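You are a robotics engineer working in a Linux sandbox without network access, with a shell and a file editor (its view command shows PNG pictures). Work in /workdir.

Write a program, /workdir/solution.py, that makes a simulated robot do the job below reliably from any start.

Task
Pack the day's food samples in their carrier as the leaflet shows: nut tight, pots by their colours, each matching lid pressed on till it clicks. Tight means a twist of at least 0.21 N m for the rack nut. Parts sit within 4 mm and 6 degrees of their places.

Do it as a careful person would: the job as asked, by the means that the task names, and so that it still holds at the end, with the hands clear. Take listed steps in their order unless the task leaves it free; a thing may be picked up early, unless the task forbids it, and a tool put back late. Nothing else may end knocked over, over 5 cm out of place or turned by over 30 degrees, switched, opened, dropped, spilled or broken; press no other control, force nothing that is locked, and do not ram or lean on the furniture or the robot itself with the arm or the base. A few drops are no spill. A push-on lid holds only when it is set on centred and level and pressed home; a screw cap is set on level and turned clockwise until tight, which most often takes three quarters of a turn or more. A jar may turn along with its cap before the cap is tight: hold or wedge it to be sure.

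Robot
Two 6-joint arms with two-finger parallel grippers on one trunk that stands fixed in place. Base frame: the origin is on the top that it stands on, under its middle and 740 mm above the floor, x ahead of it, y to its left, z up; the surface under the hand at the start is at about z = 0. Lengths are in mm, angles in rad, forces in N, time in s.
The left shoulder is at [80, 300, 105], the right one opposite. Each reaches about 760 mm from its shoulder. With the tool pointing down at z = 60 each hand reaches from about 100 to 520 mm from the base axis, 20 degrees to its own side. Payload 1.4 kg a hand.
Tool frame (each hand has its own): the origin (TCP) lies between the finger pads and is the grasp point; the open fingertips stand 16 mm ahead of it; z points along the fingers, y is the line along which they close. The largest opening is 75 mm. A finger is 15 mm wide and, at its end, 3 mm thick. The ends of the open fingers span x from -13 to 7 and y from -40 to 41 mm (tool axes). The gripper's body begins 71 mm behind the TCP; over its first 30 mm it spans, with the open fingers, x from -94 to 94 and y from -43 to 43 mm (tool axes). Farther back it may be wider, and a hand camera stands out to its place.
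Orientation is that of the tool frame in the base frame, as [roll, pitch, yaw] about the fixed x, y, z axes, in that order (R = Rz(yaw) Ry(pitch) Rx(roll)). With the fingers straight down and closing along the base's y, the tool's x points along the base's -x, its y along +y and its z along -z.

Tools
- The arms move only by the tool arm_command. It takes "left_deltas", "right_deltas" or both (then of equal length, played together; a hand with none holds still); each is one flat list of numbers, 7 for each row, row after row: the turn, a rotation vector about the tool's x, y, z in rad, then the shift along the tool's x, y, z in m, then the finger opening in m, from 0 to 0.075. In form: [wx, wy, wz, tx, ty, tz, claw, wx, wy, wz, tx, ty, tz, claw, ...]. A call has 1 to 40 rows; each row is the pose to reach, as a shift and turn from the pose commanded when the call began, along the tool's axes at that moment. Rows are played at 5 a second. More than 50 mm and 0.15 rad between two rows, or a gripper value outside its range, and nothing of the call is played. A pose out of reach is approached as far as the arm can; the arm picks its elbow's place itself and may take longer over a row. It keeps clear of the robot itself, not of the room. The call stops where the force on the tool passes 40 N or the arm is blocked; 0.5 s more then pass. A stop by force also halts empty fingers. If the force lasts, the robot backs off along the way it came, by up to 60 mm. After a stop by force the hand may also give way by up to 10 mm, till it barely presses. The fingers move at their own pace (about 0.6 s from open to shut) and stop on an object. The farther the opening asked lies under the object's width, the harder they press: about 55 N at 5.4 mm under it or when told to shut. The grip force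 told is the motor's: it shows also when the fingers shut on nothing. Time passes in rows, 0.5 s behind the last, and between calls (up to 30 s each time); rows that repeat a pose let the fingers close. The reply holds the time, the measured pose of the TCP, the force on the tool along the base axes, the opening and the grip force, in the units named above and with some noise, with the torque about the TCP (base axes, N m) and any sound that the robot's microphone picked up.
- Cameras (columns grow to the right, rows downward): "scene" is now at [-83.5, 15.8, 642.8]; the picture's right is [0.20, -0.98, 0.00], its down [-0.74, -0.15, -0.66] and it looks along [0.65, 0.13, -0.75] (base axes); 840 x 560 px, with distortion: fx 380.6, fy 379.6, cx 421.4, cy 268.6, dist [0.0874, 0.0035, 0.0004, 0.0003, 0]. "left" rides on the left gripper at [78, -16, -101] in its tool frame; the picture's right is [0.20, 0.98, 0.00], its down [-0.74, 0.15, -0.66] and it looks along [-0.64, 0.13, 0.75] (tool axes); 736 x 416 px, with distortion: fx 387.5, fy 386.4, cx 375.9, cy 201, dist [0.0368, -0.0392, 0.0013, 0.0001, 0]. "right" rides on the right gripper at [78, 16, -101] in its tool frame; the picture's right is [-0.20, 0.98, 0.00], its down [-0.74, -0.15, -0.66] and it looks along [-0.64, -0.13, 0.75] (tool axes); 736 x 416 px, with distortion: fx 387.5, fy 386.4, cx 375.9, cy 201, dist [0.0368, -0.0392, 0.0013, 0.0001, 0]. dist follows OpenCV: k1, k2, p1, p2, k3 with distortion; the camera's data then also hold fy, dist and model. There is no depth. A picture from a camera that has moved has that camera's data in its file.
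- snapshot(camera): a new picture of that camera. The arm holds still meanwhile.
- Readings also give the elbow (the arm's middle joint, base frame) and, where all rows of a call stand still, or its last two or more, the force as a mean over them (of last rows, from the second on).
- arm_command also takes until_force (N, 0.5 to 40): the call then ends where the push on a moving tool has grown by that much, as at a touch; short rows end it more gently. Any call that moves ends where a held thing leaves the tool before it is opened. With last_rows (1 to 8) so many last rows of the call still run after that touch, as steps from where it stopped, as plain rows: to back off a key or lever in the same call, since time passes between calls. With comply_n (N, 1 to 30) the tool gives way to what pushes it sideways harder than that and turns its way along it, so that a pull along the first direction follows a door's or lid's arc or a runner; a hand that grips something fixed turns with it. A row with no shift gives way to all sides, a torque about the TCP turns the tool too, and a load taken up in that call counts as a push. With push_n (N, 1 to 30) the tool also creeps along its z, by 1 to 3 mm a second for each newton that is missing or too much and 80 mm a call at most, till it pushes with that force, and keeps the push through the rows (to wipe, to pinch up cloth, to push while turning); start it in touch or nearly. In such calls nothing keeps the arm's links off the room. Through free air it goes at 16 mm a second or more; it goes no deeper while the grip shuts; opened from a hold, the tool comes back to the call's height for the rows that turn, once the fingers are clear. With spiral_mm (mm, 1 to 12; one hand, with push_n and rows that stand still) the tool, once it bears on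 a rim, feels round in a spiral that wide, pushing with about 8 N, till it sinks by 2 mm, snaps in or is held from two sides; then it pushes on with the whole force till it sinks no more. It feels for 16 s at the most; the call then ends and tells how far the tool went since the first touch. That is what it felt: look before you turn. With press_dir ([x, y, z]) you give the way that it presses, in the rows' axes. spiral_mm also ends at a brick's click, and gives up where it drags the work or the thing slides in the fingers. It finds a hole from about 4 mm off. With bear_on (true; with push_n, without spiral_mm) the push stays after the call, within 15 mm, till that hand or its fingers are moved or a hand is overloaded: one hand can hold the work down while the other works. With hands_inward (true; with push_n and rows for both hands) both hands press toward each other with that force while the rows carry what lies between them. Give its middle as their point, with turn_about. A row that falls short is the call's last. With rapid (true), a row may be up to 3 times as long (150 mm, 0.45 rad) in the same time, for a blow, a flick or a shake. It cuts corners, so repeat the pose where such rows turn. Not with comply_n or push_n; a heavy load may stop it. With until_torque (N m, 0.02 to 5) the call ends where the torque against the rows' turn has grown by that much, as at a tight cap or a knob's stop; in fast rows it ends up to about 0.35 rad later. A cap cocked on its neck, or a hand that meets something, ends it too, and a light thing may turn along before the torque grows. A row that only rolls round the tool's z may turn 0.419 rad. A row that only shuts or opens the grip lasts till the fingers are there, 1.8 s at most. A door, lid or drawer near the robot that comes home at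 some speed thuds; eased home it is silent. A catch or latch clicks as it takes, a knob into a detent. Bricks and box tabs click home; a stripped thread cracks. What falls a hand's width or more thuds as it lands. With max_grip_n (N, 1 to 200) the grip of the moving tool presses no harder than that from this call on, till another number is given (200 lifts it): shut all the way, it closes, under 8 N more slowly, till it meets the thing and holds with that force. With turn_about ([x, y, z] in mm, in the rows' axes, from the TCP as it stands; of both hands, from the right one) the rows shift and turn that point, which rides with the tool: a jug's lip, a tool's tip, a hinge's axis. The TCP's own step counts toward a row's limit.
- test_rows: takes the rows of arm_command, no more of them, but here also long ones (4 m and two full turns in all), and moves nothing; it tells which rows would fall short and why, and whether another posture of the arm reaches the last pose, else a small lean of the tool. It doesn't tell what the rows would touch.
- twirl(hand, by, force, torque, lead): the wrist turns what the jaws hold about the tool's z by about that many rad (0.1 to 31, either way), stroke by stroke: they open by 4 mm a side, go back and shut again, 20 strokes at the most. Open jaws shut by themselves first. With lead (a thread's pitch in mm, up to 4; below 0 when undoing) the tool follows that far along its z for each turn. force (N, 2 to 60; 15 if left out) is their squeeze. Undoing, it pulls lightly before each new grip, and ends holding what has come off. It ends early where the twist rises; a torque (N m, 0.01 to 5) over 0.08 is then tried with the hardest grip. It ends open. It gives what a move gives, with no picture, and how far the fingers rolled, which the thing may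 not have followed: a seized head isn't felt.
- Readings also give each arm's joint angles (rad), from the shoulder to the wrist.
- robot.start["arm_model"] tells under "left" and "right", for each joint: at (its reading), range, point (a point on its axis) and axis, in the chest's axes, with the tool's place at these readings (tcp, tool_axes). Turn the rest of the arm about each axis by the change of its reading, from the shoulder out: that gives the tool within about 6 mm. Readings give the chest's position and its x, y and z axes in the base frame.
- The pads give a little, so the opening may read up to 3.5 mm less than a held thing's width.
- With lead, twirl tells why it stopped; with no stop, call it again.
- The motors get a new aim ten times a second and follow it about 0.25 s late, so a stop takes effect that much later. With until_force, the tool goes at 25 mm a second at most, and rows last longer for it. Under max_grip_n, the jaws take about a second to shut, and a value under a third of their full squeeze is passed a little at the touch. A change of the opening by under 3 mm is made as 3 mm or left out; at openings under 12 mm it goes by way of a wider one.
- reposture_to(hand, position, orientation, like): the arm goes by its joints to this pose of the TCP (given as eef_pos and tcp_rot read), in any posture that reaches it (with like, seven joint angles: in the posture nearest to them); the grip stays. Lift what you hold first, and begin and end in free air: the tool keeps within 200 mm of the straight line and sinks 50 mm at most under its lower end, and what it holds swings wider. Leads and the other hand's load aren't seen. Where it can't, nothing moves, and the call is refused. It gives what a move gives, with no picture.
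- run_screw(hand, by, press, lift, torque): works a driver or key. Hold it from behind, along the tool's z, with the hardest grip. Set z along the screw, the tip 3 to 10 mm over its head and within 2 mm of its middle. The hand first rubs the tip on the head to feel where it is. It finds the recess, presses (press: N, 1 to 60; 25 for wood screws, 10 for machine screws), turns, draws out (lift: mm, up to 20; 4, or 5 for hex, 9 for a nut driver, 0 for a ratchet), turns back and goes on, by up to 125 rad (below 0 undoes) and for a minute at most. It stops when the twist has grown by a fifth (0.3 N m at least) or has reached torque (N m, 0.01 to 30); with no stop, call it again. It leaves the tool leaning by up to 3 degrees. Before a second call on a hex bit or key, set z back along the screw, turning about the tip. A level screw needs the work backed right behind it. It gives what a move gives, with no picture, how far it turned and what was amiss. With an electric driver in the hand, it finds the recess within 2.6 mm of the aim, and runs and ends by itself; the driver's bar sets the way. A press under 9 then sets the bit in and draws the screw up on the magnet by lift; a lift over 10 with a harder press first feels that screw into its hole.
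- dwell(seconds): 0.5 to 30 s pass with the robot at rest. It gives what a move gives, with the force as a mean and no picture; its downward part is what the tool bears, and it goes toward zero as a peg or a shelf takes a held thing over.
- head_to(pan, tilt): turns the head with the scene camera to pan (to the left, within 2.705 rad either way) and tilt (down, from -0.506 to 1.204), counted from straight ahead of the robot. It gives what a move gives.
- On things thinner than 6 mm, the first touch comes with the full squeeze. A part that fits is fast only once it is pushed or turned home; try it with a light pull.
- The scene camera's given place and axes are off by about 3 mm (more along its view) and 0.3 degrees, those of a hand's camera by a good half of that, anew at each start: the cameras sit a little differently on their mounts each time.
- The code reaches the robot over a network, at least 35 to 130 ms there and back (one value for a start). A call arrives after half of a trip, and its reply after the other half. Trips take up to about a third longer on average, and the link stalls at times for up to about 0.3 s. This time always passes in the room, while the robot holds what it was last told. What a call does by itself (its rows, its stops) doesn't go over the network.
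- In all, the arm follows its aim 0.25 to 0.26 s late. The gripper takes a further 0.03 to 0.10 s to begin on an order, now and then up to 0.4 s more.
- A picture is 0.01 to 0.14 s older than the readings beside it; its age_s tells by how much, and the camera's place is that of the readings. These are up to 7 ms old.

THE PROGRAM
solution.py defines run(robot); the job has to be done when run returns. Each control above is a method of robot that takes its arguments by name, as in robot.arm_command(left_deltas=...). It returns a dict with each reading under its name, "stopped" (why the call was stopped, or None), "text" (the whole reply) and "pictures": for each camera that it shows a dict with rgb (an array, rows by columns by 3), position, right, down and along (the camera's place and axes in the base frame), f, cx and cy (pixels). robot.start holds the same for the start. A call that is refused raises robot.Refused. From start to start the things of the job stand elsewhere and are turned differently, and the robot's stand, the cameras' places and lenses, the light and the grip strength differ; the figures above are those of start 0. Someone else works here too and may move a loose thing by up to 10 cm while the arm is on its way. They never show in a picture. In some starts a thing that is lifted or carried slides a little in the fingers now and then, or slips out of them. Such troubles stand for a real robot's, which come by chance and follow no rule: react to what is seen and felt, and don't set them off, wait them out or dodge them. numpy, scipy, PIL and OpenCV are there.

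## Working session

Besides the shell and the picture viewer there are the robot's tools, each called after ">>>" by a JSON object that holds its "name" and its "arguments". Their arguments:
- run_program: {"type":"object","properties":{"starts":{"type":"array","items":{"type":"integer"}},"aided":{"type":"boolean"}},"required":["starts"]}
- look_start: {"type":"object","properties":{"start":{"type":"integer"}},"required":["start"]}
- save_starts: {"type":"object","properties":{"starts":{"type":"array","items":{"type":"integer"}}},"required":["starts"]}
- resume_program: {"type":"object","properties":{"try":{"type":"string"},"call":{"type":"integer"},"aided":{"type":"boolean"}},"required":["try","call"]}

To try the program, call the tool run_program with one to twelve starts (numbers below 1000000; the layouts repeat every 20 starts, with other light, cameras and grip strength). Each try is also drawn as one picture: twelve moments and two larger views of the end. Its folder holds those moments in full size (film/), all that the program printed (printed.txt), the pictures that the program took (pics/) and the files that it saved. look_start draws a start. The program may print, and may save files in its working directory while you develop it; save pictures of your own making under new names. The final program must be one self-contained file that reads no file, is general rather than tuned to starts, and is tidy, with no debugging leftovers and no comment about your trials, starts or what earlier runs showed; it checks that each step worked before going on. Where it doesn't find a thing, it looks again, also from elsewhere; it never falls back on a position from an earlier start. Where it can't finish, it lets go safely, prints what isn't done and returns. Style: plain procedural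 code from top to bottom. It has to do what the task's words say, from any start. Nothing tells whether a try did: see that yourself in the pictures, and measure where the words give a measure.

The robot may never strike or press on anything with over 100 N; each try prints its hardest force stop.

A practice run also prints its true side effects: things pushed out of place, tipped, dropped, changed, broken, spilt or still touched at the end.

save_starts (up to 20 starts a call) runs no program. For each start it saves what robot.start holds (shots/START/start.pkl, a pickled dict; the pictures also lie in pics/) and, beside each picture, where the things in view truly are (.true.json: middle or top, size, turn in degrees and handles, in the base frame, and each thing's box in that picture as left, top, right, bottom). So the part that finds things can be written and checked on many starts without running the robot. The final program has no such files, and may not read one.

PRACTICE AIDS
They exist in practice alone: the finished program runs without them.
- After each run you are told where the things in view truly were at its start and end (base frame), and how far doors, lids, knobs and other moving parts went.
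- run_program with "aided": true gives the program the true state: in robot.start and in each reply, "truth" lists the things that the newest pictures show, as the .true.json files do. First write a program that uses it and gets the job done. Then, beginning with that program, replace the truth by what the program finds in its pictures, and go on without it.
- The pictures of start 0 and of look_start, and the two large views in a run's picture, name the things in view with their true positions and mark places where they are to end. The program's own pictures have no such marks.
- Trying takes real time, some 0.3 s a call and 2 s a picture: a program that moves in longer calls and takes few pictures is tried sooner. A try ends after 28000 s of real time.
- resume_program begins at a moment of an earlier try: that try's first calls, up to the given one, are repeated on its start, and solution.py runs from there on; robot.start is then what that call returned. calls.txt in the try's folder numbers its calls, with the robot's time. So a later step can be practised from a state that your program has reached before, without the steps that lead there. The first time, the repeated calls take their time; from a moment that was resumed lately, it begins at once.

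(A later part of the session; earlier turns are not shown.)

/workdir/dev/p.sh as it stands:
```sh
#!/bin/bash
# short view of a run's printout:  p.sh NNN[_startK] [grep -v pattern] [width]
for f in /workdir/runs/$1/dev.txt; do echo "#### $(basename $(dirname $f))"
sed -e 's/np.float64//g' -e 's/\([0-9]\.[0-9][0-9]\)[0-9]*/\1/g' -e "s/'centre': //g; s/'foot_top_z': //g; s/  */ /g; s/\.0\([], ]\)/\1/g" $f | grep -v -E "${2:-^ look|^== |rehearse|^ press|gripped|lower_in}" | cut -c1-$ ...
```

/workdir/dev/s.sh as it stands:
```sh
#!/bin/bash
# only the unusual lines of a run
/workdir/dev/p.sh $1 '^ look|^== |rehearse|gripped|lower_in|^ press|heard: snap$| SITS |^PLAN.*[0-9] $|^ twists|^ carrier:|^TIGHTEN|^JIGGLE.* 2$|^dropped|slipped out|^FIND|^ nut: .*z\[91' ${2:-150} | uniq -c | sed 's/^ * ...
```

```bash
cd /workdir && dev/mk.sh dev/x0.py && cat src/b_shapes.py
```

```text
# ----------------------------------------------------------------------------------------- shapes

# The corner of the carrier (signs of x and y) that bears each colour's label.
CORNERS = {'red': (-1, 1), 'blue': (1, 1), 'green': (-1, -1), 'yellow': (1, -1)}
HOLE_X, HOLE_Y = 46.1, 40.1
PIN_X, PIN_TOP, STUD_TOP = 89.2, 63.7, 105.0
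FLOOR_TOP, PACK_TOP, WALL_TOP, TUBE_TOP, THREAD_START = 10.0, 32.0, 50.0, 91.0, 98.5
POCKET_Y, PACK_END, LID_REST = 40.0, 76.0, 60.0
HALF_WIDTH = {'tray': 110.0, 'carrier': 95.0, 'pack': 25.0, 'rack': 67.5, 'nut': 14.0, 'pot': 22.8, 'lid': 25.05}
REST_HEIGHT = {'tray': 0.0, 'carrier': 0.0, 'pack': 4.0, 'rack': 12.0, 'nut': 4.0, 'pot': 4.0, 'lid': 4.0}
# The turn after which a thing looks the same again; round things have none.
SYMMETRY = {'tray': np.pi, 'carrier': 2 * np.pi, 'pack': np.pi, 'rack': np.pi}

# How the colour steps across an outline, from outside to inside; 'any' takes every step.
STEPS = {'any': (0, 0, 0), 'light': (1, 1, 1), 'dark': (-1, -1, -1), 'ice': (-.8, .1, .7),
         'red': (1, -.5, -.5), 'green': (-.5, 1, -.5), 'blue': (-.7, -.1, .8), 'yellow': (.5, .5, -1)}
STEP_NAMES = list(STEPS)
STEP_WEIGHTS = unit(list(STEPS.values()))
HUES = {'red': 4 * DEG, 'yellow': 49 * DEG, 'green': 128 * DEG, 'blue': -138 * DEG, 'ice': -159 * DEG,
        'food': 52 * DEG}
TINTS = [*HUES, 'black']


def outline_points(points, along, outward, step):
    """Rows of an outline: the point, the way along the outline, the way out of it, the colour step."""
    points, along, outward = np.broadcast_arrays(points, unit(along), np.asarray(outward, float))
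    return np.c_[points, along, outward, np.full(len(points), STEP_NAMES.index(step))]


def line(a, b, outward, step, count):
    way = np.subtract(b, a)
    return outline_points(a + way * (np.arange(count)[:, None] + .5) / count, way, outward, step)


def rectangle(xs, ys, z, step, count_x, count_y):
    (x0, x1), (y0, y1) = sorted(xs), sorted(ys)
    return np.vstack([line((x0, y0, z), (x1, y0, z), (0, -1, 0), step, count_x),
                      line((x0, y1, z), (x1, y1, z), (0, 1, 0), step, count_x),
                      line((x0, y0, z), (x0, y1, z), (-1, 0, 0), step, count_y),
                      line((x1, y0, z), (x1, y1, z), (1, 0, 0), step, count_y)])


def circle(centre, radius, step, count, near=None, far=None, outward=None):
    """A level circle: all of it, or only the half near to a point, or the half far from it."""
    angle = np.arange(count) * 2 * np.pi / count
    spoke = np.c_[np.cos(angle), np.sin(angle), np.zeros(count)]
    rows = outline_points(centre + radius * spoke, np.cross(UP, spoke), spoke if outward is None else outward, step)
    for eye, side in ((near, 1), (far, -1)):
        if eye is not None:
            rows = rows[side * np.sum(unit(eye[:2] - rows[:, :2]) * spoke[:, :2], 1) > .15]
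    return rows


def flanks(x, radius, z0, z1, step, count, eye):
    """The two straight sides of an upright cylinder, as seen from eye."""
    middle = np.arctan2(eye[1], eye[0] - x)
    half = np.arccos(min(1, radius / max(np.hypot(eye[1], eye[0] - x), 1)))
    spokes = [np.array([np.cos(a), np.sin(a), 0]) for a in (middle - half, middle + half)]
    return np.vstack([line((x, 0, z0) + radius * s, (x, 0, z1) + radius * s, s, step, count) for s in spokes])


def carrier_outline(eye):
    parts = [rectangle((a * 80.3, a * 98.2), (b * 52.3, b * 94.2), 50.3, colour, 4, 9)
             for colour, (a, b) in CORNERS.items()]
    for a in (-1, 1):
        parts += [line((a * 100, -50, 50.3), (a * 100, 50, 50.3), (a, 0, 0), 'any', 8),
                  line((a * 77.5, -50, 50.3), (a * 77.5, 50, 50.3), (-a, 0, 0), 'any', 8),
                  line((-75, a * 95, 25), (75, a * 95, 25), (0, a, 0), 'any', 10),
                  line((-75, a * 86, 25), (75, a * 86, 25), (0, -a, 0), 'any', 10),
                  line((a * 58.3, -11, 21), (a * 58.3, 11, 21), (-a, 0, 0), 'any', 3),
                  flanks(a * PIN_X, 4, 52, 62, 'any', 3, eye),
                  circle((a * PIN_X, 0, 50.3), 4, 'any', 8, near=eye),
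                  circle((a * PIN_X, 0, PIN_TOP), 3, 'any', 8, far=eye)]
    return parts + [flanks(0, 4, 20, 102, 'any', 12, eye), circle((0, 0, STUD_TOP), 3, 'any', 10, far=eye),
                    circle((0, 0, FLOOR_TOP), 4, 'any', 10, near=eye)]


def pack_outline(eye):
    parts = [rectangle((x - 4, x + 4), (-18, 18), 22, 'light', 1, 7) for x in (-60.2, 0, 60.2)]
    rounding = 5.3
    for side, half, length, count in (((0, 1, 0), 25, 70, 18), ((0, -1, 0), 25, 70, 18),
                                      ((1, 0, 0), 76, 19, 6), ((-1, 0, 0), 76, 19, 6)):
        along = np.cross(UP, side)
        axis = np.multiply(side, half - rounding) + UP * (22 - rounding if eye @ side < half else rounding)
        outward = unit(np.cross(along, eye - axis))
        outward *= np.sign(outward @ side)
        middle = axis + rounding * outward
        parts.append(line(middle - length * along, middle + length * along, outward, 'ice', count))
    return parts


def finger_outline(width):
    parts = []
    for side in (-1, 1):
        for a, b, outward, count in (((6, 3.36, 12), (6, 6.89, -8), (0, 1, 0), 10),
                                     ((6, 10.29, -18), (6, 20.34, -42), (0, 1, 0), 10),
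                                     ((-17.75, .05, 2), (-52.33, 2.4, -36), (-1, -1, 0), 16),
                                     ((5, .9, 16.87), (5, 1.7, 16.87), (0, 0, 1), 2)):
            ends = (np.array([a, b]) + (0, width / 2, 0)) * (1, side, 1)
            parts.append(line(*ends, np.multiply(outward, (1, side, 1)), 'dark', count))
    return parts


def band_shows(eye):
    """Whether the coloured band round a pot can be made out; from straight above it can't."""
    return norm(eye[:2]) - 23 > .15 * (eye[2] - 46)


def outline(thing, eye):
    """The edges that a thing shows to an eye at this place of the thing's own frame."""
    colour, close = thing.colour, norm(eye) < 400
    if thing.kind == 'carrier':
        parts = carrier_outline(eye)
    elif thing.kind == 'fingers':
        parts = finger_outline(thing.parent.width)
    elif thing.kind == 'pack':
        parts = pack_outline(eye)
    elif thing.kind == 'tray':
        parts = [line((a * 110, -130, z), (a * 110, 130, z), (a, 0, 0), 'dark', 24)
                 for a in (-1, 1) for z in [2 if a * eye[0] > 110 else 9]]
        parts += [line((-95, a * 145, z), (95, a * 145, z), (0, a, 0), 'dark', 18)
                  for a in (-1, 1) for z in [2 if a * eye[1] > 145 else 9]]
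    elif thing.kind == 'rack':
        parts = [circle((a * HOLE_X, b * HOLE_Y, 4.4), 23.5, 'any', 24) for a, b in CORNERS.values()]
        parts += [circle((a * PIN_X, 0, 4.4), 4.7, 'any', 8) for a in (-1, 1)]
        parts += [rectangle((-100, 100), (-67.5, 67.5), 4.4, 'any', 20, 14), circle((0, 0, 41), 10.9, 'any', 16),
                  circle((0, 0, 41), 4.6, 'dark', 10), circle((0, 0, 4.4), 10.9, 'dark', 16, near=eye),
                  flanks(0, 10.9, 6, 38, 'dark', 5, eye)]
    elif thing.kind == 'pot':
        parts = [circle((0, 0, 62.2), 21, 'any' if close else 'yellow', 36, far=eye)]
        if band_shows(eye):
            parts += [flanks(0, 22.8, 39, 53, colour, 3, eye),
                      circle((0, 0, 38.3), 22.8, colour, 36, near=eye, outward=-UP),
                      circle((0, 0, 56), 22.8, colour if close else 'any', 36, near=eye, outward=UP)]
        if close:
            parts += [circle((0, 0, 66), 22.5, 'any', 28, far=eye),
                      circle((0, 0, 0), 20.2, 'any', 28, near=eye, outward=-UP)]
        else:
            parts += [circle((0, 0, 64), 21, 'yellow', 36, near=eye)]
    elif thing.kind == 'lid':
        parts = [circle((0, 0, 12), 25.05, colour, 48, far=eye), circle((0, 0, 12), 25.05, 'any', 36, near=eye),
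                 circle((0, 0, 0), 25.05, colour if close else 'any', 48, near=eye, outward=-UP),
                 flanks(0, 25.05, 2, 10, colour, 2, eye)]
    else:
        parts = [circle((0, 0, 14), 14, 'any', 36), circle((0, 0, 14), 4.1, 'dark', 12),
                 circle((0, 0, 0), 14, 'dark', 36, near=eye, outward=-UP)]
    rows = np.vstack(parts)
    rows[:, 3:6] *= np.sign(np.sum(np.cross(rows[:, 3:6], rows[:, 6:9]) * (eye - rows[:, :3]), 1))[:, None]
    return rows


def patches(thing, eye):
    """Points of a thing whose colour is known, and those colours as numbers in TINTS."""
    if thing.kind == 'carrier':
        spots = [((a * x, b * y, 50.3), colour) for colour, (a, b) in CORNERS.items()
                 for x, y in ((89, 58), (85, 73), (93, 73), (89, 88))]
    elif thing.kind == 'pack':
        spots = [((x, y, 22), 'ice') for x in (-69, -45, -15, 15, 45, 69) for y in (-14, 14)]
    elif thing.kind == 'lid':
        spots = [((*spot[:2], 12), thing.colour) for spot in circle((0, 0, 0), 18, 'any', 12)]
    elif thing.kind == 'pot':
        spots = [(spot[:3], 'food') for spot in circle((0, 0, 62.2), 12, 'any', 6)]
        if band_shows(eye):
            spots += [(spot[:3], thing.colour) for spot in circle((0, 0, 46), 22.8, 'any', 20, near=eye)]
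    elif thing.kind == 'nut' and norm(eye[:2]) > .35 * eye[2]:
        spots = [(spot[:3], 'black') for spot in circle((0, 0, 7), 14, 'any', 16, near=eye)]
    else:
        spots = []
    return np.reshape([spot for spot, _ in spots], (-1, 3)), np.array([TINTS.index(tint) for _, tint in spots], int)


def solid(points):
    """The convex hull of these points."""
    hull = ConvexHull(np.array(list(points), float))
    return Record(planes=np.unique(hull.equations.round(6), axis=0), corners=hull.points,
                  faces=hull.points[hull.simplices])


def skin(solids):
    """Points all over the surface of solids, some 6 mm apart."""
    points = []
    for face in np.vstack([part.faces for part in solids]):
        n = int(norm(face - np.roll(face, 1, 0), axis=1).max() / 5) + 1
        points.append(np.array([(i, j, n - i - j) for i in range(n + 1) for j in range(n + 1 - i)]) / n @ face)
    points = np.vstack(points)
    return np.vstack([points[np.unique(points // 6, axis=0, return_index=True)[1]]] + [part.corners for part in solids])


def block(xs, ys, zs):
    return solid(itertools.product(xs, ys, zs))


def drum(radius, z0, z1, x=0):
    return solid(np.vstack([circle((x, 0, z), radius * 1.02, 'any', 12)[:, :3] for z in (z0, z1)]))


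SOLIDS = {
    'tray': [block((a * 106, a * 110), (-145, 145), (0, 10)) for a in (-1, 1)]
            + [block((-110, 110), (a * 141, a * 145), (0, 10)) for a in (-1, 1)],
    'carrier': [block((a * 77.5, a * 100), (-95, 95), (0, WALL_TOP)) for a in (-1, 1)]
               + [block((-78, 78), (a * 86, a * 95), (0, 25)) for a in (-1, 1)]
               + [drum(4, WALL_TOP, PIN_TOP, a * PIN_X) for a in (-1, 1)]
               + [drum(4, 0, STUD_TOP), block((-100, 100), (-95, 95), (0, FLOOR_TOP))],
    'pack': [solid(point for x, y, z in ((76, 25, (4, 18)), (72, 21, (0, 22)))
                   for point in itertools.product((-x, x), (-y, y), z))],
    'rack': [block((-100, 100), (-67.5, 67.5), (0, 4.4)), drum(10.9, 0, 41)],
    'nut': [drum(14, 0, 14)],
    'pot': [drum(21, 0, 62.2)],
    'lid': [drum(25.05, 0, 12)],
}

# Cuts through a finger, from its tip up: tool z, the span in x, the span in y outward from the pad.
FINGER_CUTS = ((16.5, (-5.4, 5.4), (0, 2.6)), (-12, (-31, 6), (0, 7.8)), (-52, (-67, 6.5), (0, 24.5)),
               (-64, (-78, 7), (0, 24.5)))
FINGER_SOLIDS = [solid((x, y, z) for z, xs, ys in pair for x in xs for y in ys)
                 for pair in zip(FINGER_CUTS, FINGER_CUTS[1:])]
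# The gripper's rail, its motor and the camera on its stalk: spans in the tool's x, y and z.
HAND_BLOCKS = (((-94, 8), (-62, 62), (-100, -64)), ((-80, -8), (-36, 36), (-200, -100)),
               ((8, 60), (-24, 24), (-135, -95)), ((60, 96), (-36, 36), (-135, -84)))
HAND_SOLIDS = [block(*spans) for spans in HAND_BLOCKS]
FINGER_SKIN, HAND_SKIN = skin(FINGER_SOLIDS), skin(HAND_SOLIDS)
```

>>> {"name": "run_program", "arguments": {"starts": [102,119,107,113,105,110], "aided": true}}

```text
start 102: the program ran to its end; ended at 1227 s after 475 calls; force stops 0; side effects: none; picture: runs/033_start102/film.png
truly, at the start (base frame, mm): sample carrier middle [363.0, 102.0, 53.0], turned -3.0 degrees; cold pack middle [246.0, 349.0, 15.0], turned -83.0 degrees; cold pack middle [318.0, 357.0, 15.0], turned -83.0 degrees; pot rack middle [427.0, 370.0, 33.0], turned -83.0 degrees; lentil sample pot middle [375.0, -205.0, 37.0], turned -91.0 degrees; omelette sample pot middle [246.0, -122.0, 37.0], turned -91.0 degrees; salad sample pot middle [376.0, -125.0, 37.0], turned -91.0 degrees; custard sample pot middle [245.0, -201.0, 37.0], turned -91.0 degrees; rack nut middle [248.0, -57.0, 11.0], turned -91.0 degrees; red pot lid middle [312.0, -83.0, 10.0], turned -91.0 degrees; blue pot lid middle [470.0, -59.0, 10.0], turned -128.0 degrees; green pot lid middle [444.0, -206.0, 10.0], turned -91.0 degrees; yellow pot lid middle [310.0, -168.0, 10.0], turned -91.0 degrees; cold pack tray middle [358.0, 362.0, 6.0], turned -83.0 degrees; red napkin middle [323.0, -395.0, 25.0], its own corners [[270.0, -303.0, 6.0], [270.0, -448.0, 7.0], [350.0, -487.0, 49.0], [384.0, -307.0, 6.0]], 35% lying open; cane basket middle [295.0, -378.0, 20.0], turned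 -90.0 degrees
truly, at the end (base frame, mm): sample carrier middle [363.0, 102.0, 53.0], turned -3.0 degrees; pot rack middle [364.0, 102.0, 71.0], turned 177.0 degrees; lentil sample pot middle [320.0, 145.0, 65.0], turned -10.0 degrees; omelette sample pot middle [411.0, 140.0, 65.0], turned -25.0 degrees; salad sample pot middle [314.0, 64.0, 65.0], turned -60.0 degrees; custard sample pot middle [408.0, 60.0, 65.0], turned -111.0 degrees; rack nut middle [363.0, 102.0, 98.0], turned -78.0 degrees; red pot lid middle [320.0, 145.0, 97.0], turned -17.0 degrees; blue pot lid middle [411.0, 140.0, 97.0], turned -153.0 degrees; green pot lid middle [314.0, 64.0, 97.0], turned 38.0 degrees; yellow pot lid middle [408.0, 60.0, 97.0], turned -67.0 degrees; red napkin middle [323.0, -395.0, 25.0], its own corners [[270.0, -303.0, 6.0], [270.0, -448.0, 7.0], [350.0, -487.0, 49.0], [384.0, -307.0, 6.0]], 35% lying open; cane basket middle [295.0, -378.0, 20.0], turned -90.0 degrees; cold pack tray middle [358.0, 362.0, 6.0], turned -83.0 degrees; teal t-shirt middle [457.0, 609.0, 48.0], its own corners (two of the hem, then the upper outer ends) [[466.0, 515.0, 8.0], [439.0, 619.0, 6.0], [586.0, 528.0, 16.0], [398.0, 540.0, 5.0]], the middle of its top edge [490.0, 719.0, 9.0], 12% lying open; laundry basket middle [480.0, 617.0, 43.0], turned -90.0 degrees

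start 119: the program ran to its end; ended at 1226 s after 502 calls; force stops 0; side effects: none; picture: runs/033_start119/film.png
truly, at the start (base frame, mm): sample carrier middle [255.0, -27.0, 53.0], turned -160.0 degrees; cold pack middle [153.0, 244.0, 15.0], turned -90.0 degrees; cold pack middle [225.0, 220.0, 15.0], turned -90.0 degrees; pot rack middle [335.0, 220.0, 33.0], turned -90.0 degrees; lentil sample pot middle [290.0, -350.0, 37.0], turned -90.0 degrees; omelette sample pot middle [160.0, -270.0, 37.0], turned -90.0 degrees; salad sample pot middle [290.0, -270.0, 37.0], turned -90.0 degrees; custard sample pot middle [160.0, -350.0, 37.0], turned -90.0 degrees; rack nut middle [160.0, -205.0, 11.0], turned -90.0 degrees; red pot lid middle [225.0, -230.0, 10.0], turned -90.0 degrees; blue pot lid middle [360.0, -220.0, 10.0], turned -90.0 degrees; green pot lid middle [360.0, -350.0, 10.0], turned -90.0 degrees; yellow pot lid middle [225.0, -315.0, 10.0], turned -90.0 degrees; sample pot tray middle [265.0, -280.0, 5.0], turned -90.0 degrees; teal t-shirt middle [357.0, 459.0, 48.0], its own corners (two of the hem, then the upper outer ends) [[366.0, 365.0, 8.0], [339.0, 469.0, 6.0], [486.0, 378.0, 16.0], [298.0, 390.0, 5.0]], the middle of its top edge [390.0, 569.0, 9.0], 12% lying open; cold pack tray middle [265.0, 220.0, 6.0], turned -90.0 degrees
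truly, at the end (base frame, mm): sample carrier middle [255.0, -27.0, 53.0], turned -160.0 degrees; cold pack middle [240.0, 9.0, 21.0], turned 20.0 degrees; cold pack middle [267.0, -64.0, 21.0], turned -160.0 degrees; pot rack middle [254.0, -28.0, 71.0], turned -160.0 degrees; lentil sample pot middle [311.0, -51.0, 65.0], turned -44.0 degrees; omelette sample pot middle [225.0, -82.0, 65.0], turned -144.0 degrees; salad sample pot middle [284.0, 25.0, 65.0], turned -51.0 degrees; custard sample pot middle [197.0, -6.0, 65.0], turned -62.0 degrees; rack nut middle [255.0, -27.0, 98.0], turned -164.0 degrees; red pot lid middle [311.0, -51.0, 97.0], turned -79.0 degrees; blue pot lid middle [225.0, -82.0, 97.0], turned -122.0 degrees; green pot lid middle [284.0, 25.0, 97.0], turned 37.0 degrees; yellow pot lid middle [197.0, -6.0, 97.0], turned -4.0 degrees; red napkin middle [223.0, -545.0, 25.0], its own corners [[170.0, -453.0, 6.0], [170.0, -598.0, 7.0], [250.0, -637.0, 49.0], [284.0, -457.0, 6.0]], 35% lying open; cane basket middle [195.0, -528.0, 20.0], turned -90.0 degrees; teal t-shirt middle [357.0, 459.0, 48.0], its own corners (two of the hem, then the upper outer ends) [[366.0, 365.0, 8.0], [339.0, 469.0, 6.0], [486.0, 378.0, 16.0], [298.0, 390.0, 5.0]], the middle of its top edge [390.0, 569.0, 9.0], 12% lying open

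start 107: the program ran to its end; ended at 1075 s after 422 calls; force stops 0; side effects: none; picture: runs/033_start107/film.png
truly, at the start (base frame, mm): sample carrier middle [338.0, -22.0, 53.0], turned -10.0 degrees; cold pack middle [229.0, 218.0, 15.0], turned -89.0 degrees; cold pack middle [301.0, 219.0, 15.0], turned -89.0 degrees; pot rack middle [411.0, 220.0, 33.0], turned -89.0 degrees; lentil sample pot middle [374.0, -348.0, 37.0], turned -90.0 degrees; omelette sample pot middle [244.0, -269.0, 37.0], turned -90.0 degrees; salad sample pot middle [374.0, -268.0, 37.0], turned -90.0 degrees; custard sample pot middle [244.0, -349.0, 37.0], turned -90.0 degrees; rack nut middle [252.0, -186.0, 11.0], turned -117.0 degrees; red pot lid middle [309.0, -228.0, 10.0], turned -90.0 degrees; blue pot lid middle [413.0, -199.0, 10.0], turned 173.0 degrees; green pot lid middle [459.0, -339.0, 10.0], turned 127.0 degrees; yellow pot lid middle [309.0, -313.0, 10.0], turned -90.0 degrees; sample pot tray middle [349.0, -278.0, 5.0], turned -90.0 degrees; cold pack tray middle [341.0, 219.0, 6.0], turned -89.0 degrees; teal t-shirt middle [457.0, 459.0, 48.0], its own corners (two of the hem, then the upper outer ends) [[466.0, 365.0, 8.0], [439.0, 469.0, 6.0], [586.0, 378.0, 16.0], [398.0, 390.0, 5.0]], the middle of its top edge [490.0, 569.0, 9.0], 12% lying open
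truly, at the end (base frame, mm): sample carrier middle [338.0, -22.0, 53.0], turned -10.0 degrees; cold pack middle [331.0, -61.0, 21.0], turned 170.0 degrees; cold pack middle [344.0, 16.0, 21.0], turned -10.0 degrees; pot rack middle [338.0, -22.0, 71.0], turned 170.0 degrees; lentil sample pot middle [298.0, 25.0, 65.0], turned -1.0 degrees; omelette sample pot middle [389.0, 8.0, 65.0], turned -58.0 degrees; salad sample pot middle [287.0, -54.0, 65.0], turned -52.0 degrees; custard sample pot middle [377.0, -69.0, 65.0], turned -80.0 degrees; rack nut middle [338.0, -22.0, 98.0], turned 164.0 degrees; red pot lid middle [298.0, 25.0, 97.0], turned 10.0 degrees; blue pot lid middle [389.0, 8.0, 97.0], turned 130.0 degrees; green pot lid middle [287.0, -54.0, 97.0], turned 179.0 degrees; yellow pot lid middle [377.0, -69.0, 97.0], turned -29.0 degrees; cane basket middle [295.0, -528.0, 20.0], turned -90.0 degrees; red napkin middle [323.0, -545.0, 25.0], its own corners [[270.0, -453.0, 6.0], [270.0, -598.0, 7.0], [350.0, -637.0, 49.0], [384.0, -457.0, 6.0]], 35% lying open; teal t-shirt middle [457.0, 459.0, 48.0], its own corners (two of the hem, then the upper outer ends) [[466.0, 365.0, 8.0], [439.0, 469.0, 6.0], [586.0, 378.0, 16.0], [398.0, 390.0, 5.0]], the middle of its top edge [490.0, 569.0, 9.0], 12% lying open

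start 113: the program ran to its end; ended at 1161 s after 456 calls; force stops 0; side effects: none; picture: runs/033_start113/film.png
truly, at the start (base frame, mm): sample carrier middle [263.0, -19.0, 53.0], turned 98.0 degrees; cold pack middle [153.0, 220.0, 15.0], turned -90.0 degrees; cold pack middle [225.0, 220.0, 15.0], turned -90.0 degrees; pot rack middle [335.0, 220.0, 33.0], turned -90.0 degrees; lentil sample pot middle [290.0, -350.0, 37.0], turned -90.0 degrees; omelette sample pot middle [160.0, -270.0, 37.0], turned -90.0 degrees; salad sample pot middle [290.0, -270.0, 37.0], turned -90.0 degrees; rack nut middle [160.0, -205.0, 11.0], turned -90.0 degrees; red pot lid middle [225.0, -230.0, 10.0], turned -90.0 degrees; blue pot lid middle [370.0, -198.0, 10.0], turned 1.0 degrees; green pot lid middle [360.0, -350.0, 10.0], turned -90.0 degrees; yellow pot lid middle [225.0, -315.0, 10.0], turned -90.0 degrees; sample pot tray middle [265.0, -280.0, 5.0], turned -90.0 degrees; teal t-shirt middle [357.0, 459.0, 48.0], its own corners (two of the hem, then the upper outer ends) [[366.0, 365.0, 8.0], [339.0, 469.0, 6.0], [486.0, 378.0, 16.0], [298.0, 390.0, 5.0]], the middle of its top edge [390.0, 569.0, 9.0], 12% lying open; cold pack tray middle [265.0, 220.0, 6.0], turned -90.0 degrees; laundry basket middle [380.0, 467.0, 43.0], turned -90.0 degrees
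truly, at the end (base frame, mm): sample carrier middle [263.0, -19.0, 53.0], turned 98.0 degrees; cold pack middle [225.0, -26.0, 21.0], turned -82.0 degrees; cold pack middle [302.0, -14.0, 21.0], turned -82.0 degrees; pot rack middle [263.0, -19.0, 71.0], turned -82.0 degrees; lentil sample pot middle [230.0, -70.0, 65.0], turned -28.0 degrees; omelette sample pot middle [217.0, 22.0, 65.0], turned 67.0 degrees; salad sample pot middle [308.0, -60.0, 65.0], turned -85.0 degrees; custard sample pot middle [296.0, 32.0, 65.0], turned 92.0 degrees; rack nut middle [263.0, -19.0, 98.0], turned 108.0 degrees; red pot lid middle [230.0, -70.0, 97.0], turned -46.0 degrees; blue pot lid middle [217.0, 22.0, 97.0], turned 63.0 degrees; green pot lid middle [308.0, -60.0, 97.0], turned -105.0 degrees; yellow pot lid middle [296.0, 32.0, 97.0], turned -16.0 degrees; red napkin middle [223.0, -545.0, 25.0], its own corners [[170.0, -453.0, 6.0], [170.0, -598.0, 7.0], [250.0, -637.0, 49.0], [284.0, -457.0, 6.0]], 35% lying open; cane basket middle [195.0, -528.0, 20.0], turned -90.0 degrees; teal t-shirt middle [357.0, 459.0, 48.0], its own corners (two of the hem, then the upper outer ends) [[366.0, 365.0, 8.0], [339.0, 469.0, 6.0], [486.0, 378.0, 16.0], [298.0, 390.0, 5.0]], the middle of its top edge [390.0, 569.0, 9.0], 12% lying open

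start 105: the program ran to its end; ended at 1092 s after 446 calls; force stops 0; side effects: none; picture: runs/033_start105/film.png
truly, at the start (base frame, mm): sample carrier middle [258.0, 10.0, 53.0], turned -96.0 degrees; cold pack middle [186.0, 266.0, 15.0], turned -94.0 degrees; cold pack middle [258.0, 261.0, 15.0], turned -94.0 degrees; pot rack middle [367.0, 254.0, 33.0], turned -94.0 degrees; lentil sample pot middle [340.0, -300.0, 37.0], turned -90.0 degrees; omelette sample pot middle [210.0, -220.0, 37.0], turned -90.0 degrees; salad sample pot middle [340.0, -220.0, 37.0], turned -90.0 degrees; custard sample pot middle [210.0, -300.0, 37.0], turned -90.0 degrees; rack nut middle [210.0, -155.0, 11.0], turned -90.0 degrees; red pot lid middle [275.0, -180.0, 10.0], turned -90.0 degrees; blue pot lid middle [410.0, -170.0, 10.0], turned -90.0 degrees; green pot lid middle [410.0, -300.0, 10.0], turned -90.0 degrees; yellow pot lid middle [275.0, -265.0, 10.0], turned -90.0 degrees; cold pack tray middle [298.0, 259.0, 6.0], turned -94.0 degrees; sample pot tray middle [315.0, -230.0, 5.0], turned -90.0 degrees; teal t-shirt middle [407.0, 509.0, 48.0], its own corners (two of the hem, then the upper outer ends) [[416.0, 415.0, 8.0], [389.0, 519.0, 6.0], [536.0, 428.0, 16.0], [348.0, 440.0, 5.0]], the middle of its top edge [440.0, 619.0, 9.0], 12% lying open
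truly, at the end (base frame, mm): sample carrier middle [258.0, 10.0, 53.0], turned -96.0 degrees; cold pack middle [296.0, 6.0, 21.0], turned -96.0 degrees; cold pack middle [219.0, 15.0, 21.0], turned -96.0 degrees; pot rack middle [258.0, 11.0, 71.0], turned -96.0 degrees; lentil sample pot middle [301.0, 51.0, 65.0], turned -29.0 degrees; omelette sample pot middle [292.0, -40.0, 65.0], turned -128.0 degrees; salad sample pot middle [223.0, 59.0, 65.0], turned -25.0 degrees; custard sample pot middle [215.0, -32.0, 65.0], turned -22.0 degrees; rack nut middle [258.0, 10.0, 98.0], turned -119.0 degrees; red pot lid middle [301.0, 51.0, 97.0], turned -83.0 degrees; blue pot lid middle [292.0, -40.0, 97.0], turned -121.0 degrees; green pot lid middle [223.0, 59.0, 97.0], turned 88.0 degrees; yellow pot lid middle [215.0, -32.0, 97.0], turned -41.0 degrees; red napkin middle [273.0, -495.0, 25.0], its own corners [[220.0, -403.0, 6.0], [220.0, -548.0, 7.0], [300.0, -587.0, 49.0], [334.0, -407.0, 6.0]], 35% lying open; cane basket middle [245.0, -478.0, 20.0], turned -90.0 degrees; teal t-shirt middle [407.0, 509.0, 48.0], its own corners (two of the hem, then the upper outer ends) [[416.0, 415.0, 8.0], [389.0, 519.0, 6.0], [536.0, 428.0, 16.0], [348.0, 440.0, 5.0]], the middle of its top edge [440.0, 619.0, 9.0], 12% lying open

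start 110: the program ran to its end; ended at 1052 s after 423 calls; force stops 0; side effects: none; picture: runs/033_start110/film.png
truly, at the start (base frame, mm): sample carrier middle [245.0, 7.0, 53.0], turned -87.0 degrees; cold pack middle [203.0, 270.0, 15.0], turned -90.0 degrees; cold pack middle [275.0, 270.0, 15.0], turned -90.0 degrees; pot rack middle [385.0, 270.0, 33.0], turned -90.0 degrees; lentil sample pot middle [340.0, -300.0, 37.0], turned -90.0 degrees; omelette sample pot middle [210.0, -220.0, 37.0], turned -90.0 degrees; salad sample pot middle [340.0, -220.0, 37.0], turned -90.0 degrees; custard sample pot middle [210.0, -300.0, 37.0], turned -90.0 degrees; rack nut middle [193.0, -154.0, 11.0], turned 8.0 degrees; red pot lid middle [275.0, -180.0, 10.0], turned -90.0 degrees; blue pot lid middle [418.0, -197.0, 10.0], turned 17.0 degrees; green pot lid middle [410.0, -300.0, 10.0], turned -90.0 degrees; yellow pot lid middle [275.0, -265.0, 10.0], turned -90.0 degrees; cold pack tray middle [315.0, 270.0, 6.0], turned -90.0 degrees; sample pot tray middle [315.0, -230.0, 5.0], turned -90.0 degrees; teal t-shirt middle [407.0, 509.0, 48.0], its own corners (two of the hem, then the upper outer ends) [[416.0, 415.0, 8.0], [389.0, 519.0, 6.0], [536.0, 428.0, 16.0], [348.0, 440.0, 5.0]], the middle of its top edge [440.0, 619.0, 9.0], 12% lying open
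truly, at the end (base frame, mm): sample carrier middle [245.0, 7.0, 53.0], turned -87.0 degrees; cold pack middle [206.0, 3.0, 21.0], turned -87.0 degrees; cold pack middle [285.0, 9.0, 21.0], turned -87.0 degrees; pot rack middle [245.0, 7.0, 71.0], turned -87.0 degrees; lentil sample pot middle [282.0, 53.0, 65.0], turned -22.0 degrees; omelette sample pot middle [287.0, -38.0, 65.0], turned -139.0 degrees; salad sample pot middle [203.0, 51.0, 65.0], turned -12.0 degrees; custard sample pot middle [208.0, -43.0, 65.0], turned -114.0 degrees; rack nut middle [245.0, 7.0, 98.0], turned 28.0 degrees; red pot lid middle [282.0, 53.0, 97.0], turned -61.0 degrees; blue pot lid middle [287.0, -38.0, 97.0], turned 68.0 degrees; green pot lid middle [203.0, 51.0, 97.0], turned 52.0 degrees; yellow pot lid middle [208.0, -43.0, 97.0], turned -17.0 degrees; red napkin middle [273.0, -495.0, 25.0], its own corners [[220.0, -403.0, 6.0], [220.0, -548.0, 7.0], [300.0, -587.0, 49.0], [334.0, -407.0, 6.0]], 35% lying open; cane basket middle [245.0, -478.0, 20.0], turned -90.0 degrees; teal t-shirt middle [407.0, 509.0, 48.0], its own corners (two of the hem, then the upper outer ends) [[416.0, 415.0, 8.0], [389.0, 519.0, 6.0], [536.0, 428.0, 16.0], [348.0, 440.0, 5.0]], the middle of its top edge [440.0, 619.0, 9.0], 12% lying open
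```

```bash
cd /workdir && dev/s.sh '033*' 170 20; python3 dev/acc.py '033*'; grep -h "twists" runs/033*/dev.txt | sed 's/np.float64//g' | cut -c1-250
```

```text
#### 033_start102
JIGGLE cold pack 2 4
PLAN blue lid right open 57.1 lean 30 shift -5 z18 pick r466 h -7 put r324 h 2 cost 12.9 tip 0 top 47 RELAY
the blue lid has gone
 blue lid: true [470, -58] z[4, 16] yaw -128 tilt 0 est [468.9 -64.6 4.1] yaw 170.3
PLAN blue lid right open 64 lean 0 shift -0 z24 pick r471 h 80 put r329 h 2 cost 10.4 tip 0 top 57 RELAY
 placed [-0.2 0.8 0.8] tilt 0.9 NOT SEATED blue lid: true [314, -83] z[4, 16] yaw 163 tilt 0
The carrier is packed.
END calls 475 t 1227.3 cpu 99
#### 033_start105
The carrier is packed.
END calls 446 t 1092.2 cpu 82
#### 033_start107
NOTICED ['red lid']
The carrier is packed.
END calls 422 t 1074.6 cpu 84
#### 033_start110
JIGGLE nut 4
The carrier is packed.
END calls 423 t 1052.1 cpu 80
#### 033_start113
PLAN cold pack 2 left open 68 lean -10 shift 32 z26 pick r141 h -40 put r195 h -57 cost 7.5 tip 0 top 75 RELAY
JIGGLE blue lid 4
STUCK blue lid
 blue lid: true [218, 24] z[96, 110] yaw 63 tilt 2 est [214.9 25.7 97. ] yaw -142.0
The carrier is packed.
END calls 456 t 1160.8 cpu 92
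#### 033_start119
PLAN cold pack 2 left open 68 lean -25 shift 28 z26 pick r130 h -50 put r203 h -58 cost 9.1 tip 0 top 75 RELAY
the green lid has gone
 green lid: true [360, -350] z[4, 16] yaw -90 tilt 0 est [ 362.9 -355.1 3.8] yaw 142.9
JIGGLE yellow lid 4
STUCK yellow lid
 yellow lid: true [197, -5] z[96, 109] yaw -4 tilt 2 est [201.2 -9.5 96.8] yaw -145.2
The carrier is packed.
END calls 502 t 1226.1 cpu 102
pack 12 sd [1.3 1.  0. ] max [2.9 1.8 0. ] worst [1.8 1.8 2.1 2.1 2.2 2.9]
pot 24 sd [0.9 0.9 0. ] max [2.  1.7 0. ] worst [1.7 1.7 1.9 2.  2.1 2.3]
rack 6 sd [0.7 0.2 0. ] max [1.3 0.6 0. ] worst [0.  0.  0.  1.  1.  1.4]
  twists [0.1, 0.04, 0.05, 0.05, 0.07, 0.04, 0.04, 0.04, 0.01, 0.0, 0.02, 0.0, 0.05, 0.02, 0.08, 0.02, 0.04, 0.0, 0.05, 0.01, 0.05, 0.01, 0.05, 0.04, 0.07, 0.04, 0.14, 0.27, 0.45, 0.36] z 91.1 True
  twists [0.05, 0.05, 0.1, 0.06, 0.04, 0.04, 0.07, 0.05, 0.09, 0.05, 0.06, 0.05, 0.04, 0.05, 0.07, 0.06, 0.06, 0.03, 0.03, 0.02, 0.07, -0.01, -0.03, -0.02, -0.01, 0.04, 0.09, 0.31, 0.53] z 91.0 True
  twists [0.04, 0.08, -0.01, 0.1, 0.03, 0.05, 0.06, 0.02, 0.05, 0.06, 0.05, 0.05, 0.05, 0.04, 0.08, 0.02, 0.05, 0.03, 0.06, 0.07, -0.04, 0.03, 0.01, 0.03, 0.05, 0.03, 0.1, 0.23, 0.53] z 91.2 True
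  twists [0.09, 0.06, 0.08, 0.03, 0.05, 0.06, 0.07, 0.09, 0.04, 0.09, 0.1, 0.02, 0.05, 0.04, 0.07, 0.07, 0.14, 0.38, 0.62] z 90.9 True
  twists [0.07, 0.1, 0.08, 0.05, 0.03, 0.11, 0.12, 0.02, 0.05, 0.03, 0.05, 0.09, 0.03, 0.04, 0.06, 0.08, 0.0, 0.06, 0.01, 0.05, 0.14, 0.09, 0.12, 0.05, 0.03, 0.08, 0.14, 0.19, 0.48, 0.17, 0.55] z 90.9 True
  twists [0.03, 0.02, 0.03, 0.0, 0.04, 0.03, -0.02, 0.04, 0.06, 0.03, 0.07, 0.02, 0.07, 0.03, 0.06, 0.09, -0.03, 0.06, 0.04, 0.05, 0.06, 0.04, 0.04, 0.01, 0.05, 0.07, 0.14, 0.39, 0.3, 0.58] z 91.1 True
```

```bash
cd /workdir && for r in 033_start102 033_start119; do dev/p.sh $r 'XXXX' 220 | grep -B9 -A5 "lid has gone"; done; for r in 033_start113 033_start119; do dev/p.sh $r 'XXXX' 200 | grep -B14 -A14 "^STUCK"; done
```

```text
 rehearse at 18: track [-0.1 -0. 6. ] miss [-0.1 0.2 6. ] rot [ 0.3 -0.7 0.1] trim [ -1. 8. 4. -10. 1. 4.]
 look 413 right: blid 0.64/1 0.9,0.1
 rehearse at 0: track [-1.5 -1.3 -0.2] miss [-1.7 -2.1 -0.1] rot [-0.2 0.1 -0.3] trim [ 1. 11. -1. -10. -1. 3.]
 look 415 right: blid 0.75/1 0.8,0.0
 rehearse at 0: track [-0.3 -1.3 0.8] miss [-0.4 -2. 0.8] rot [-0.2 0.3 -0.1] trim [ 3. 9. 6. -21. -0. 5.]
 look 417 right: !!blid 0.57/0.9 0,0.0
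 look search right blue lid False ['0.64/0.9', '0.60/0.9', '0.59/0.9']
 look 418 scene: carrier 0.95/0.4 0,0 | rack 0.91/0.5 0,0 | rlid 0.78/1 0,0 | blid 1.00/0.4 0,0 | glid 0.87/1 0,0 | ylid 0.78/1 0,0 | bpot 0.83/1 0,0 | ypot 0.83/0.3 0,0 | nut 0.73/0.8 0,0 | ptray 0.83/0.9 0,0.0
 look search scene blue lid False ['1.00/0.4', '1.00/0.4', '0.96/0.4']
the blue lid has gone
 look 420 scene: carrier 0.96/0.4 0,0 | rack 0.90/0.5 0,0 | rlid 0.78/1 0,0 | glid 0.87/1 0,0 | ylid 0.78/1 0,0 | bpot 0.85/1 0,0 | ypot 0.78/0.3 0,0 | nut 0.71/0.8 0,0 | ptray 0.84/0.9 0,0.0
FIND blue lid
== checkpoint 420 find t=1076 cpu 87
 look 423 scene: carrier 0.96/0.4 0,0 | rack 0.90/0.5 0,0 | rlid 0.76/1 0,0 | glid 0.87/1 0,0 | ylid 0.78/1 0,0 | bpot 0.83/1 0,0 | ypot 0.89/0.3 0,0 | nut 0.75/0.8 0,0 | ptray 0.85/1 0,0.0
 look search scene blue lid True ['0.97/1.0', '0.97/1.0', '0.97/1.0']
 look 359 right: rlid 1.00/0.6 0.6,0.1 | blid 0.98/1 0.5,0.1 | glid 0.80/1 0.1,0 | ylid 1.00/0.7 0.1,0 | ptray 1.00/0.3 0.5,0.2
 look 361 right: rlid 1.00/0.3 0.3,0 | blid 0.87/0.6 0.3,0 | glid 0.73/1 0.2,0 | ylid 0.96/0.4 0.3,0.1
 rehearse at 18: track [ 0.1 2.7 -0. ] miss [0.2 2.8 0.2] rot [ 0.6 -0.6 -0.1] trim [-1. -3. -2. 2. 3. 1.]
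 look 363 right: glid 0.63/1 0.5,0.1 | ylid 0.83/0.3 0.1,0.0
 rehearse at 0: track [-0.2 -2.3 1.9] miss [-0.1 -1.9 1.9] rot [ 0. -0.3 0.2] trim [ 5. 6. -7. 2. 2. 9.]
 look 365 right: !!glid 0.62/1 0,0 | ylid 0.83/0.3 0.2,0.0
 look search right green lid False ['0.66/1.0', '0.63/1.0', '0.61/1.0']
 look 366 scene: carrier 0.96/0.5 0,0 | rack 0.93/0.6 0,0 | rlid 0.98/1 0,0 | blid 0.98/1 0,0 | ylid 0.92/1 0,0 | rpot 0.85/1 0,0 | bpot 0.80/1 0,0 | gpot 0.85/1 0,0 | ypot 0.80/1 0,0 | nut 0.75/0.8 0,0 | ptray 0.94/0.6 
 look search scene green lid False []
the green lid has gone
 look 368 scene: carrier 0.96/0.5 0,0 | rack 0.93/0.6 0,0 | rlid 0.98/1 0,0 | blid 1.00/1 0,0 | ylid 0.92/1 0,0 | rpot 0.84/1 0,0 | bpot 0.82/1 0,0 | gpot 0.83/1 0,0 | ypot 0.80/1 0,0 | nut 0.76/0.8 0,0 | ptray 0.95/0.7 
FIND green lid
== checkpoint 368 find t=934 cpu 80
 look 371 scene: carrier 0.96/0.5 0,0 | rack 0.93/0.6 0,0 | rlid 1.00/1 0,0 | blid 1.00/1 0,0 | ylid 0.95/1 0,0 | rpot 0.85/1 0,0 | bpot 0.83/1 0,0 | gpot 0.86/1 0,0 | ypot 0.80/1 0,0 | nut 0.73/0.8 0,0 | ptray 0.95/0.9 
 look search scene green lid True ['1.00/1.0', '1.00/1.0', '1.00/1.0']
 gripped 49.6
== checkpoint 426 gripped t=1089 cpu 89
 look 428 right: blid 0.87/0.8 1.2,0.1 | ylid 0.76/0.8 1.4,0.3 | bpot 0.82/0.6 0.5,0.0
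 look 430 right: blid 0.80/0.8 0.1,0 | ylid 0.75/0.9 0.4,0.1 | bpot 0.86/0.4 0.2,0 | nut 0.96/0.4 0.2,0.0
 rehearse at 19: track [ 0.9 0.6 -0.1] miss [0.8 0.7 0.1] rot [ 0.2 -0.2 0.2] trim [ 1. -1. -1. -2. -5. 4.]
 look 432 right: blid 0.79/0.8 0,0 | ylid 0.78/0.9 0.5,0 | bpot 0.91/0.3 0.1,0 | nut 0.97/0.6 0.1,0.0
 rehearse at 12: track [0.2 0.8 0.5] miss [0.2 0.3 0.5] rot [0. 0.2 0.1] trim [ 1. -3. 2. -5. -1. 5.]
 lower_in left 5.3 off [-0.7 2.7 5.3]
JIGGLE blue lid 2
== checkpoint 433 jiggle t=1108 cpu 90
 lower_in left 4.8 off [-0.3 2.1 4.8]
JIGGLE blue lid 4
== checkpoint 435 jiggle t=1113 cpu 90
 lower_in left 4.9 off [-0.2 2.1 4.9]
STUCK blue lid
 blue lid: true [218, 24] z[96, 110] yaw 63 tilt 2 est [214.9 25.7 97. ] yaw -142.0
== checkpoint 437 stuck t=1119 cpu 90
 look 439 right: blid 0.88/0.8 0.1,2.9 | ylid 0.84/0.7 2,0.7 | bpot 0.87/0.6 1.4,0.3
 look 441 right: blid 0.84/0.8 0.1,0.1 | ylid 0.81/0.8 2.7,0.7 | bpot 0.83/0.4 0.4,0 | nut 0.94/0.6 0.4,0.1
 rehearse at 19: track [-1. 0.6 -2.2] miss [-0.9 0.8 -1.8] rot [-0.4 -0.1 0. ] trim [ 1. -3. -4. -2. -5. 2.]
 look 443 right: blid 0.80/0.8 0.2,0.1 | ylid 0.79/0.9 0.3,0 | bpot 0.93/0.3 0.2,0 | nut 0.97/0.6 0.1,0.0
 rehearse at 12: track [ 0.5 -0.3 1.4] miss [ 0.2 -0.1 1.5] rot [ 0.2 -0.2 -0.3] trim [ 1. 2. -5. 5. -7. -5.]
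 lower_in left 0.2 off [-1.3 0.5 0.2]
 press 12 [0, 0.2, 9.9] [ 0. 3. 1. 7. 7. -5.]
 press 16 [-1.6, -0.9, 13.7] [ -1. 4. 2. 11. 7. -10.]
 press 20 [0.5, 1.1, 19] [ 3. 6. 2. 13. 7. -11.]
 [448 arm_command t=1138] None | heard: snap
 press 24 [-0.1, 0.4, 19] [ 2. 9. 8. 14. 11. -10.]
 press 0 [-1.1, -1.8, -1] [ 1. 3. -1. 3. 1. -7.]
 look 440 right: rack 0.89/0.3 0.3,0.1 | rlid 0.76/1 1,0.4 | !!glid 0.60/0.3 0,0 | ylid 0.90/0.8 1.2,0.7 | bpot 0.62/0.3 0.2,0.1 | ypot 0.79/0.4 0.2,0.2 | nut 0.86/0.8 0.1,0.0
 look 442 right: rack 0.91/0.3 0.3,0.1 | rlid 0.77/1 0.3,0.3 | ylid 0.96/0.8 0.2,0.1 | bpot 0.69/0.4 0.2,0.2 | ypot 0.78/0.4 0.1,0.2 | nut 0.80/0.8 0.1,0.0
 rehearse at 19: track [0.4 1.3 2.7] miss [0.3 1.2 2.8] rot [ 0.3 -0.2 0. ] trim [ 1. 1. 4. -5. 2. 6.]
 look 444 right: rack 0.90/0.3 0.1,0 | rlid 0.81/1 0.2,0.1 | ylid 0.94/0.8 0.1,0 | bpot 0.63/0.5 0.1,0.1 | ypot 0.87/0.4 0.1,0.1 | nut 0.82/0.8 0.1,0.0
 rehearse at 12: track [-1.1 0.3 0. ] miss [-1.2 0.4 0.2] rot [-0.1 0.2 -0.1] trim [ 1. 4. 0. -5. 3. 4.]
 look 446 right: rack 0.92/0.3 0.1,0 | rlid 0.82/1 0.1,0.1 | ylid 0.98/0.8 0,0 | bpot 0.65/0.4 0.1,0.1 | ypot 0.78/0.4 0,0 | nut 0.78/0.8 0,0.0
 rehearse at 12: track [-0.4 -0.3 -0.9] miss [-0.4 -0.4 -0.9] rot [-0.1 -0.2 0.1] trim [-0. 6. -5. -1. 0. 4.]
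 lower_in left 4.1 off [-3.2 2.2 4.1]
JIGGLE yellow lid 2
== checkpoint 447 jiggle t=1118 cpu 94
 lower_in left 4.4 off [-0.7 -0.2 4.4]
JIGGLE yellow lid 4
== checkpoint 449 jiggle t=1124 cpu 94
 lower_in left 4.6 off [-0.7 0.6 4.6]
STUCK yellow lid
 yellow lid: true [197, -5] z[96, 109] yaw -4 tilt 2 est [201.2 -9.5 96.8] yaw -145.2
== checkpoint 451 stuck t=1130 cpu 94
 look 453 right: rack 0.88/0.3 0.5,0.1 | rlid 0.81/1 0.1,0.1 | !!glid 0.48/0.3 0,0 | ylid 0.90/0.8 0,0 | bpot 0.64/0.3 0.1,0 | ypot 0.76/0.4 0.3,0.1 | nut 0.76/0.8 0.1,0.0
 look 455 right: rack 0.86/0.3 0.9,0.1 | rlid 0.84/1 0.1,0.1 | ylid 0.90/0.8 0.1,0.1 | bpot 0.67/0.4 0.1,0 | ypot 0.79/0.4 0.3,0 | nut 0.82/0.8 0.1,0.0
 rehearse at 19: track [1.6 0.9 0.3] miss [1.1 1.7 0.1] rot [0.2 0.1 0. ] trim [0. 3. 0. 0. 2. 1.]
 look 457 right: rack 0.85/0.3 0.6,0.1 | rlid 0.80/1 0.2,0 | ylid 0.90/0.8 0.1,0 | bpot 0.65/0.4 0.2,0.1 | ypot 0.86/0.4 0.3,0 | nut 0.78/0.8 0.1,0.0
 rehearse at 12: track [-1.2 -0.6 0.5] miss [-1.1 -1.4 0.5] rot [-0.1 0.1 0.1] trim [ 2. 5. -2. -3. 3. 6.]
 look 459 right: rack 0.89/0.3 0.9,0 | rlid 0.81/1 0.6,0.1 | ylid 0.96/0.8 0.1,0 | bpot 0.70/0.4 0.3,0.1 | ypot 0.78/0.4 0.1,0 | nut 0.84/0.8 0.1,0.0
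 rehearse at 12: track [ 0.8 -0.3 -2.2] miss [ 1.1 0.4 -2.4] rot [-0.2 -0.1 0. ] trim [ 1. 1. -3. -0. 1. 6.]
 look 461 right: rack 0.89/0.3 0.7,0.1 | rlid 0.83/1 0.2,0 | ylid 0.92/0.8 0.1,0.1 | bpot 0.72/0.4 0.1,0.1 | ypot 0.78/0.4 0.3,0 | nut 0.80/0.8 0.1,0.0
 rehearse at 12: track [ 1.8 -0. 1.2] miss [ 1.5 -0.7 1.1] rot [ 0.2 -0.1 0.1] trim [ 1. -2. 3. -2. 1. 8.]
 look 463 right: rack 0.88/0.3 0.1,0 | rlid 0.79/1 0.1,0 | ylid 0.94/0.8 0.1,0.1 | bpot 0.62/0.4 0,0 | ypot 0.81/0.4 0.1,0 | nut 0.76/0.8 0.1,0.0
 rehearse at 12: track [0. 1.1 0.1] miss [0.1 1.2 0.2] rot [-0. 0.2 -0.2] trim [ 1. -2. 4. -3. 3. 5.]
 lower_in left -0.1 off [-0.3 -1.1 -0.1]
```

```bash
cd /workdir && python3 dev/v.py 033_start119 c230,0,530,250 361 363 365 && cp v/m.png v/m1.png && python3 dev/v.py 033_start102 c230,0,530,250 413 415 417 && python3 -c "
import cv2,numpy as np
cv2.imwrite('v/m.png',np.vstack([cv2.imread('v/m1.png'),cv2.imread('v/m.png')]))"
```

```text
361 {'red lid': True, 'blue lid': True, 'green lid': True, 'yellow lid': True}
363 {'green lid': True, 'yellow lid': True}
365 {'green lid': False, 'yellow lid': True}
413 {'blue lid': True}
415 {'blue lid': True}
417 {'blue lid': False}
```

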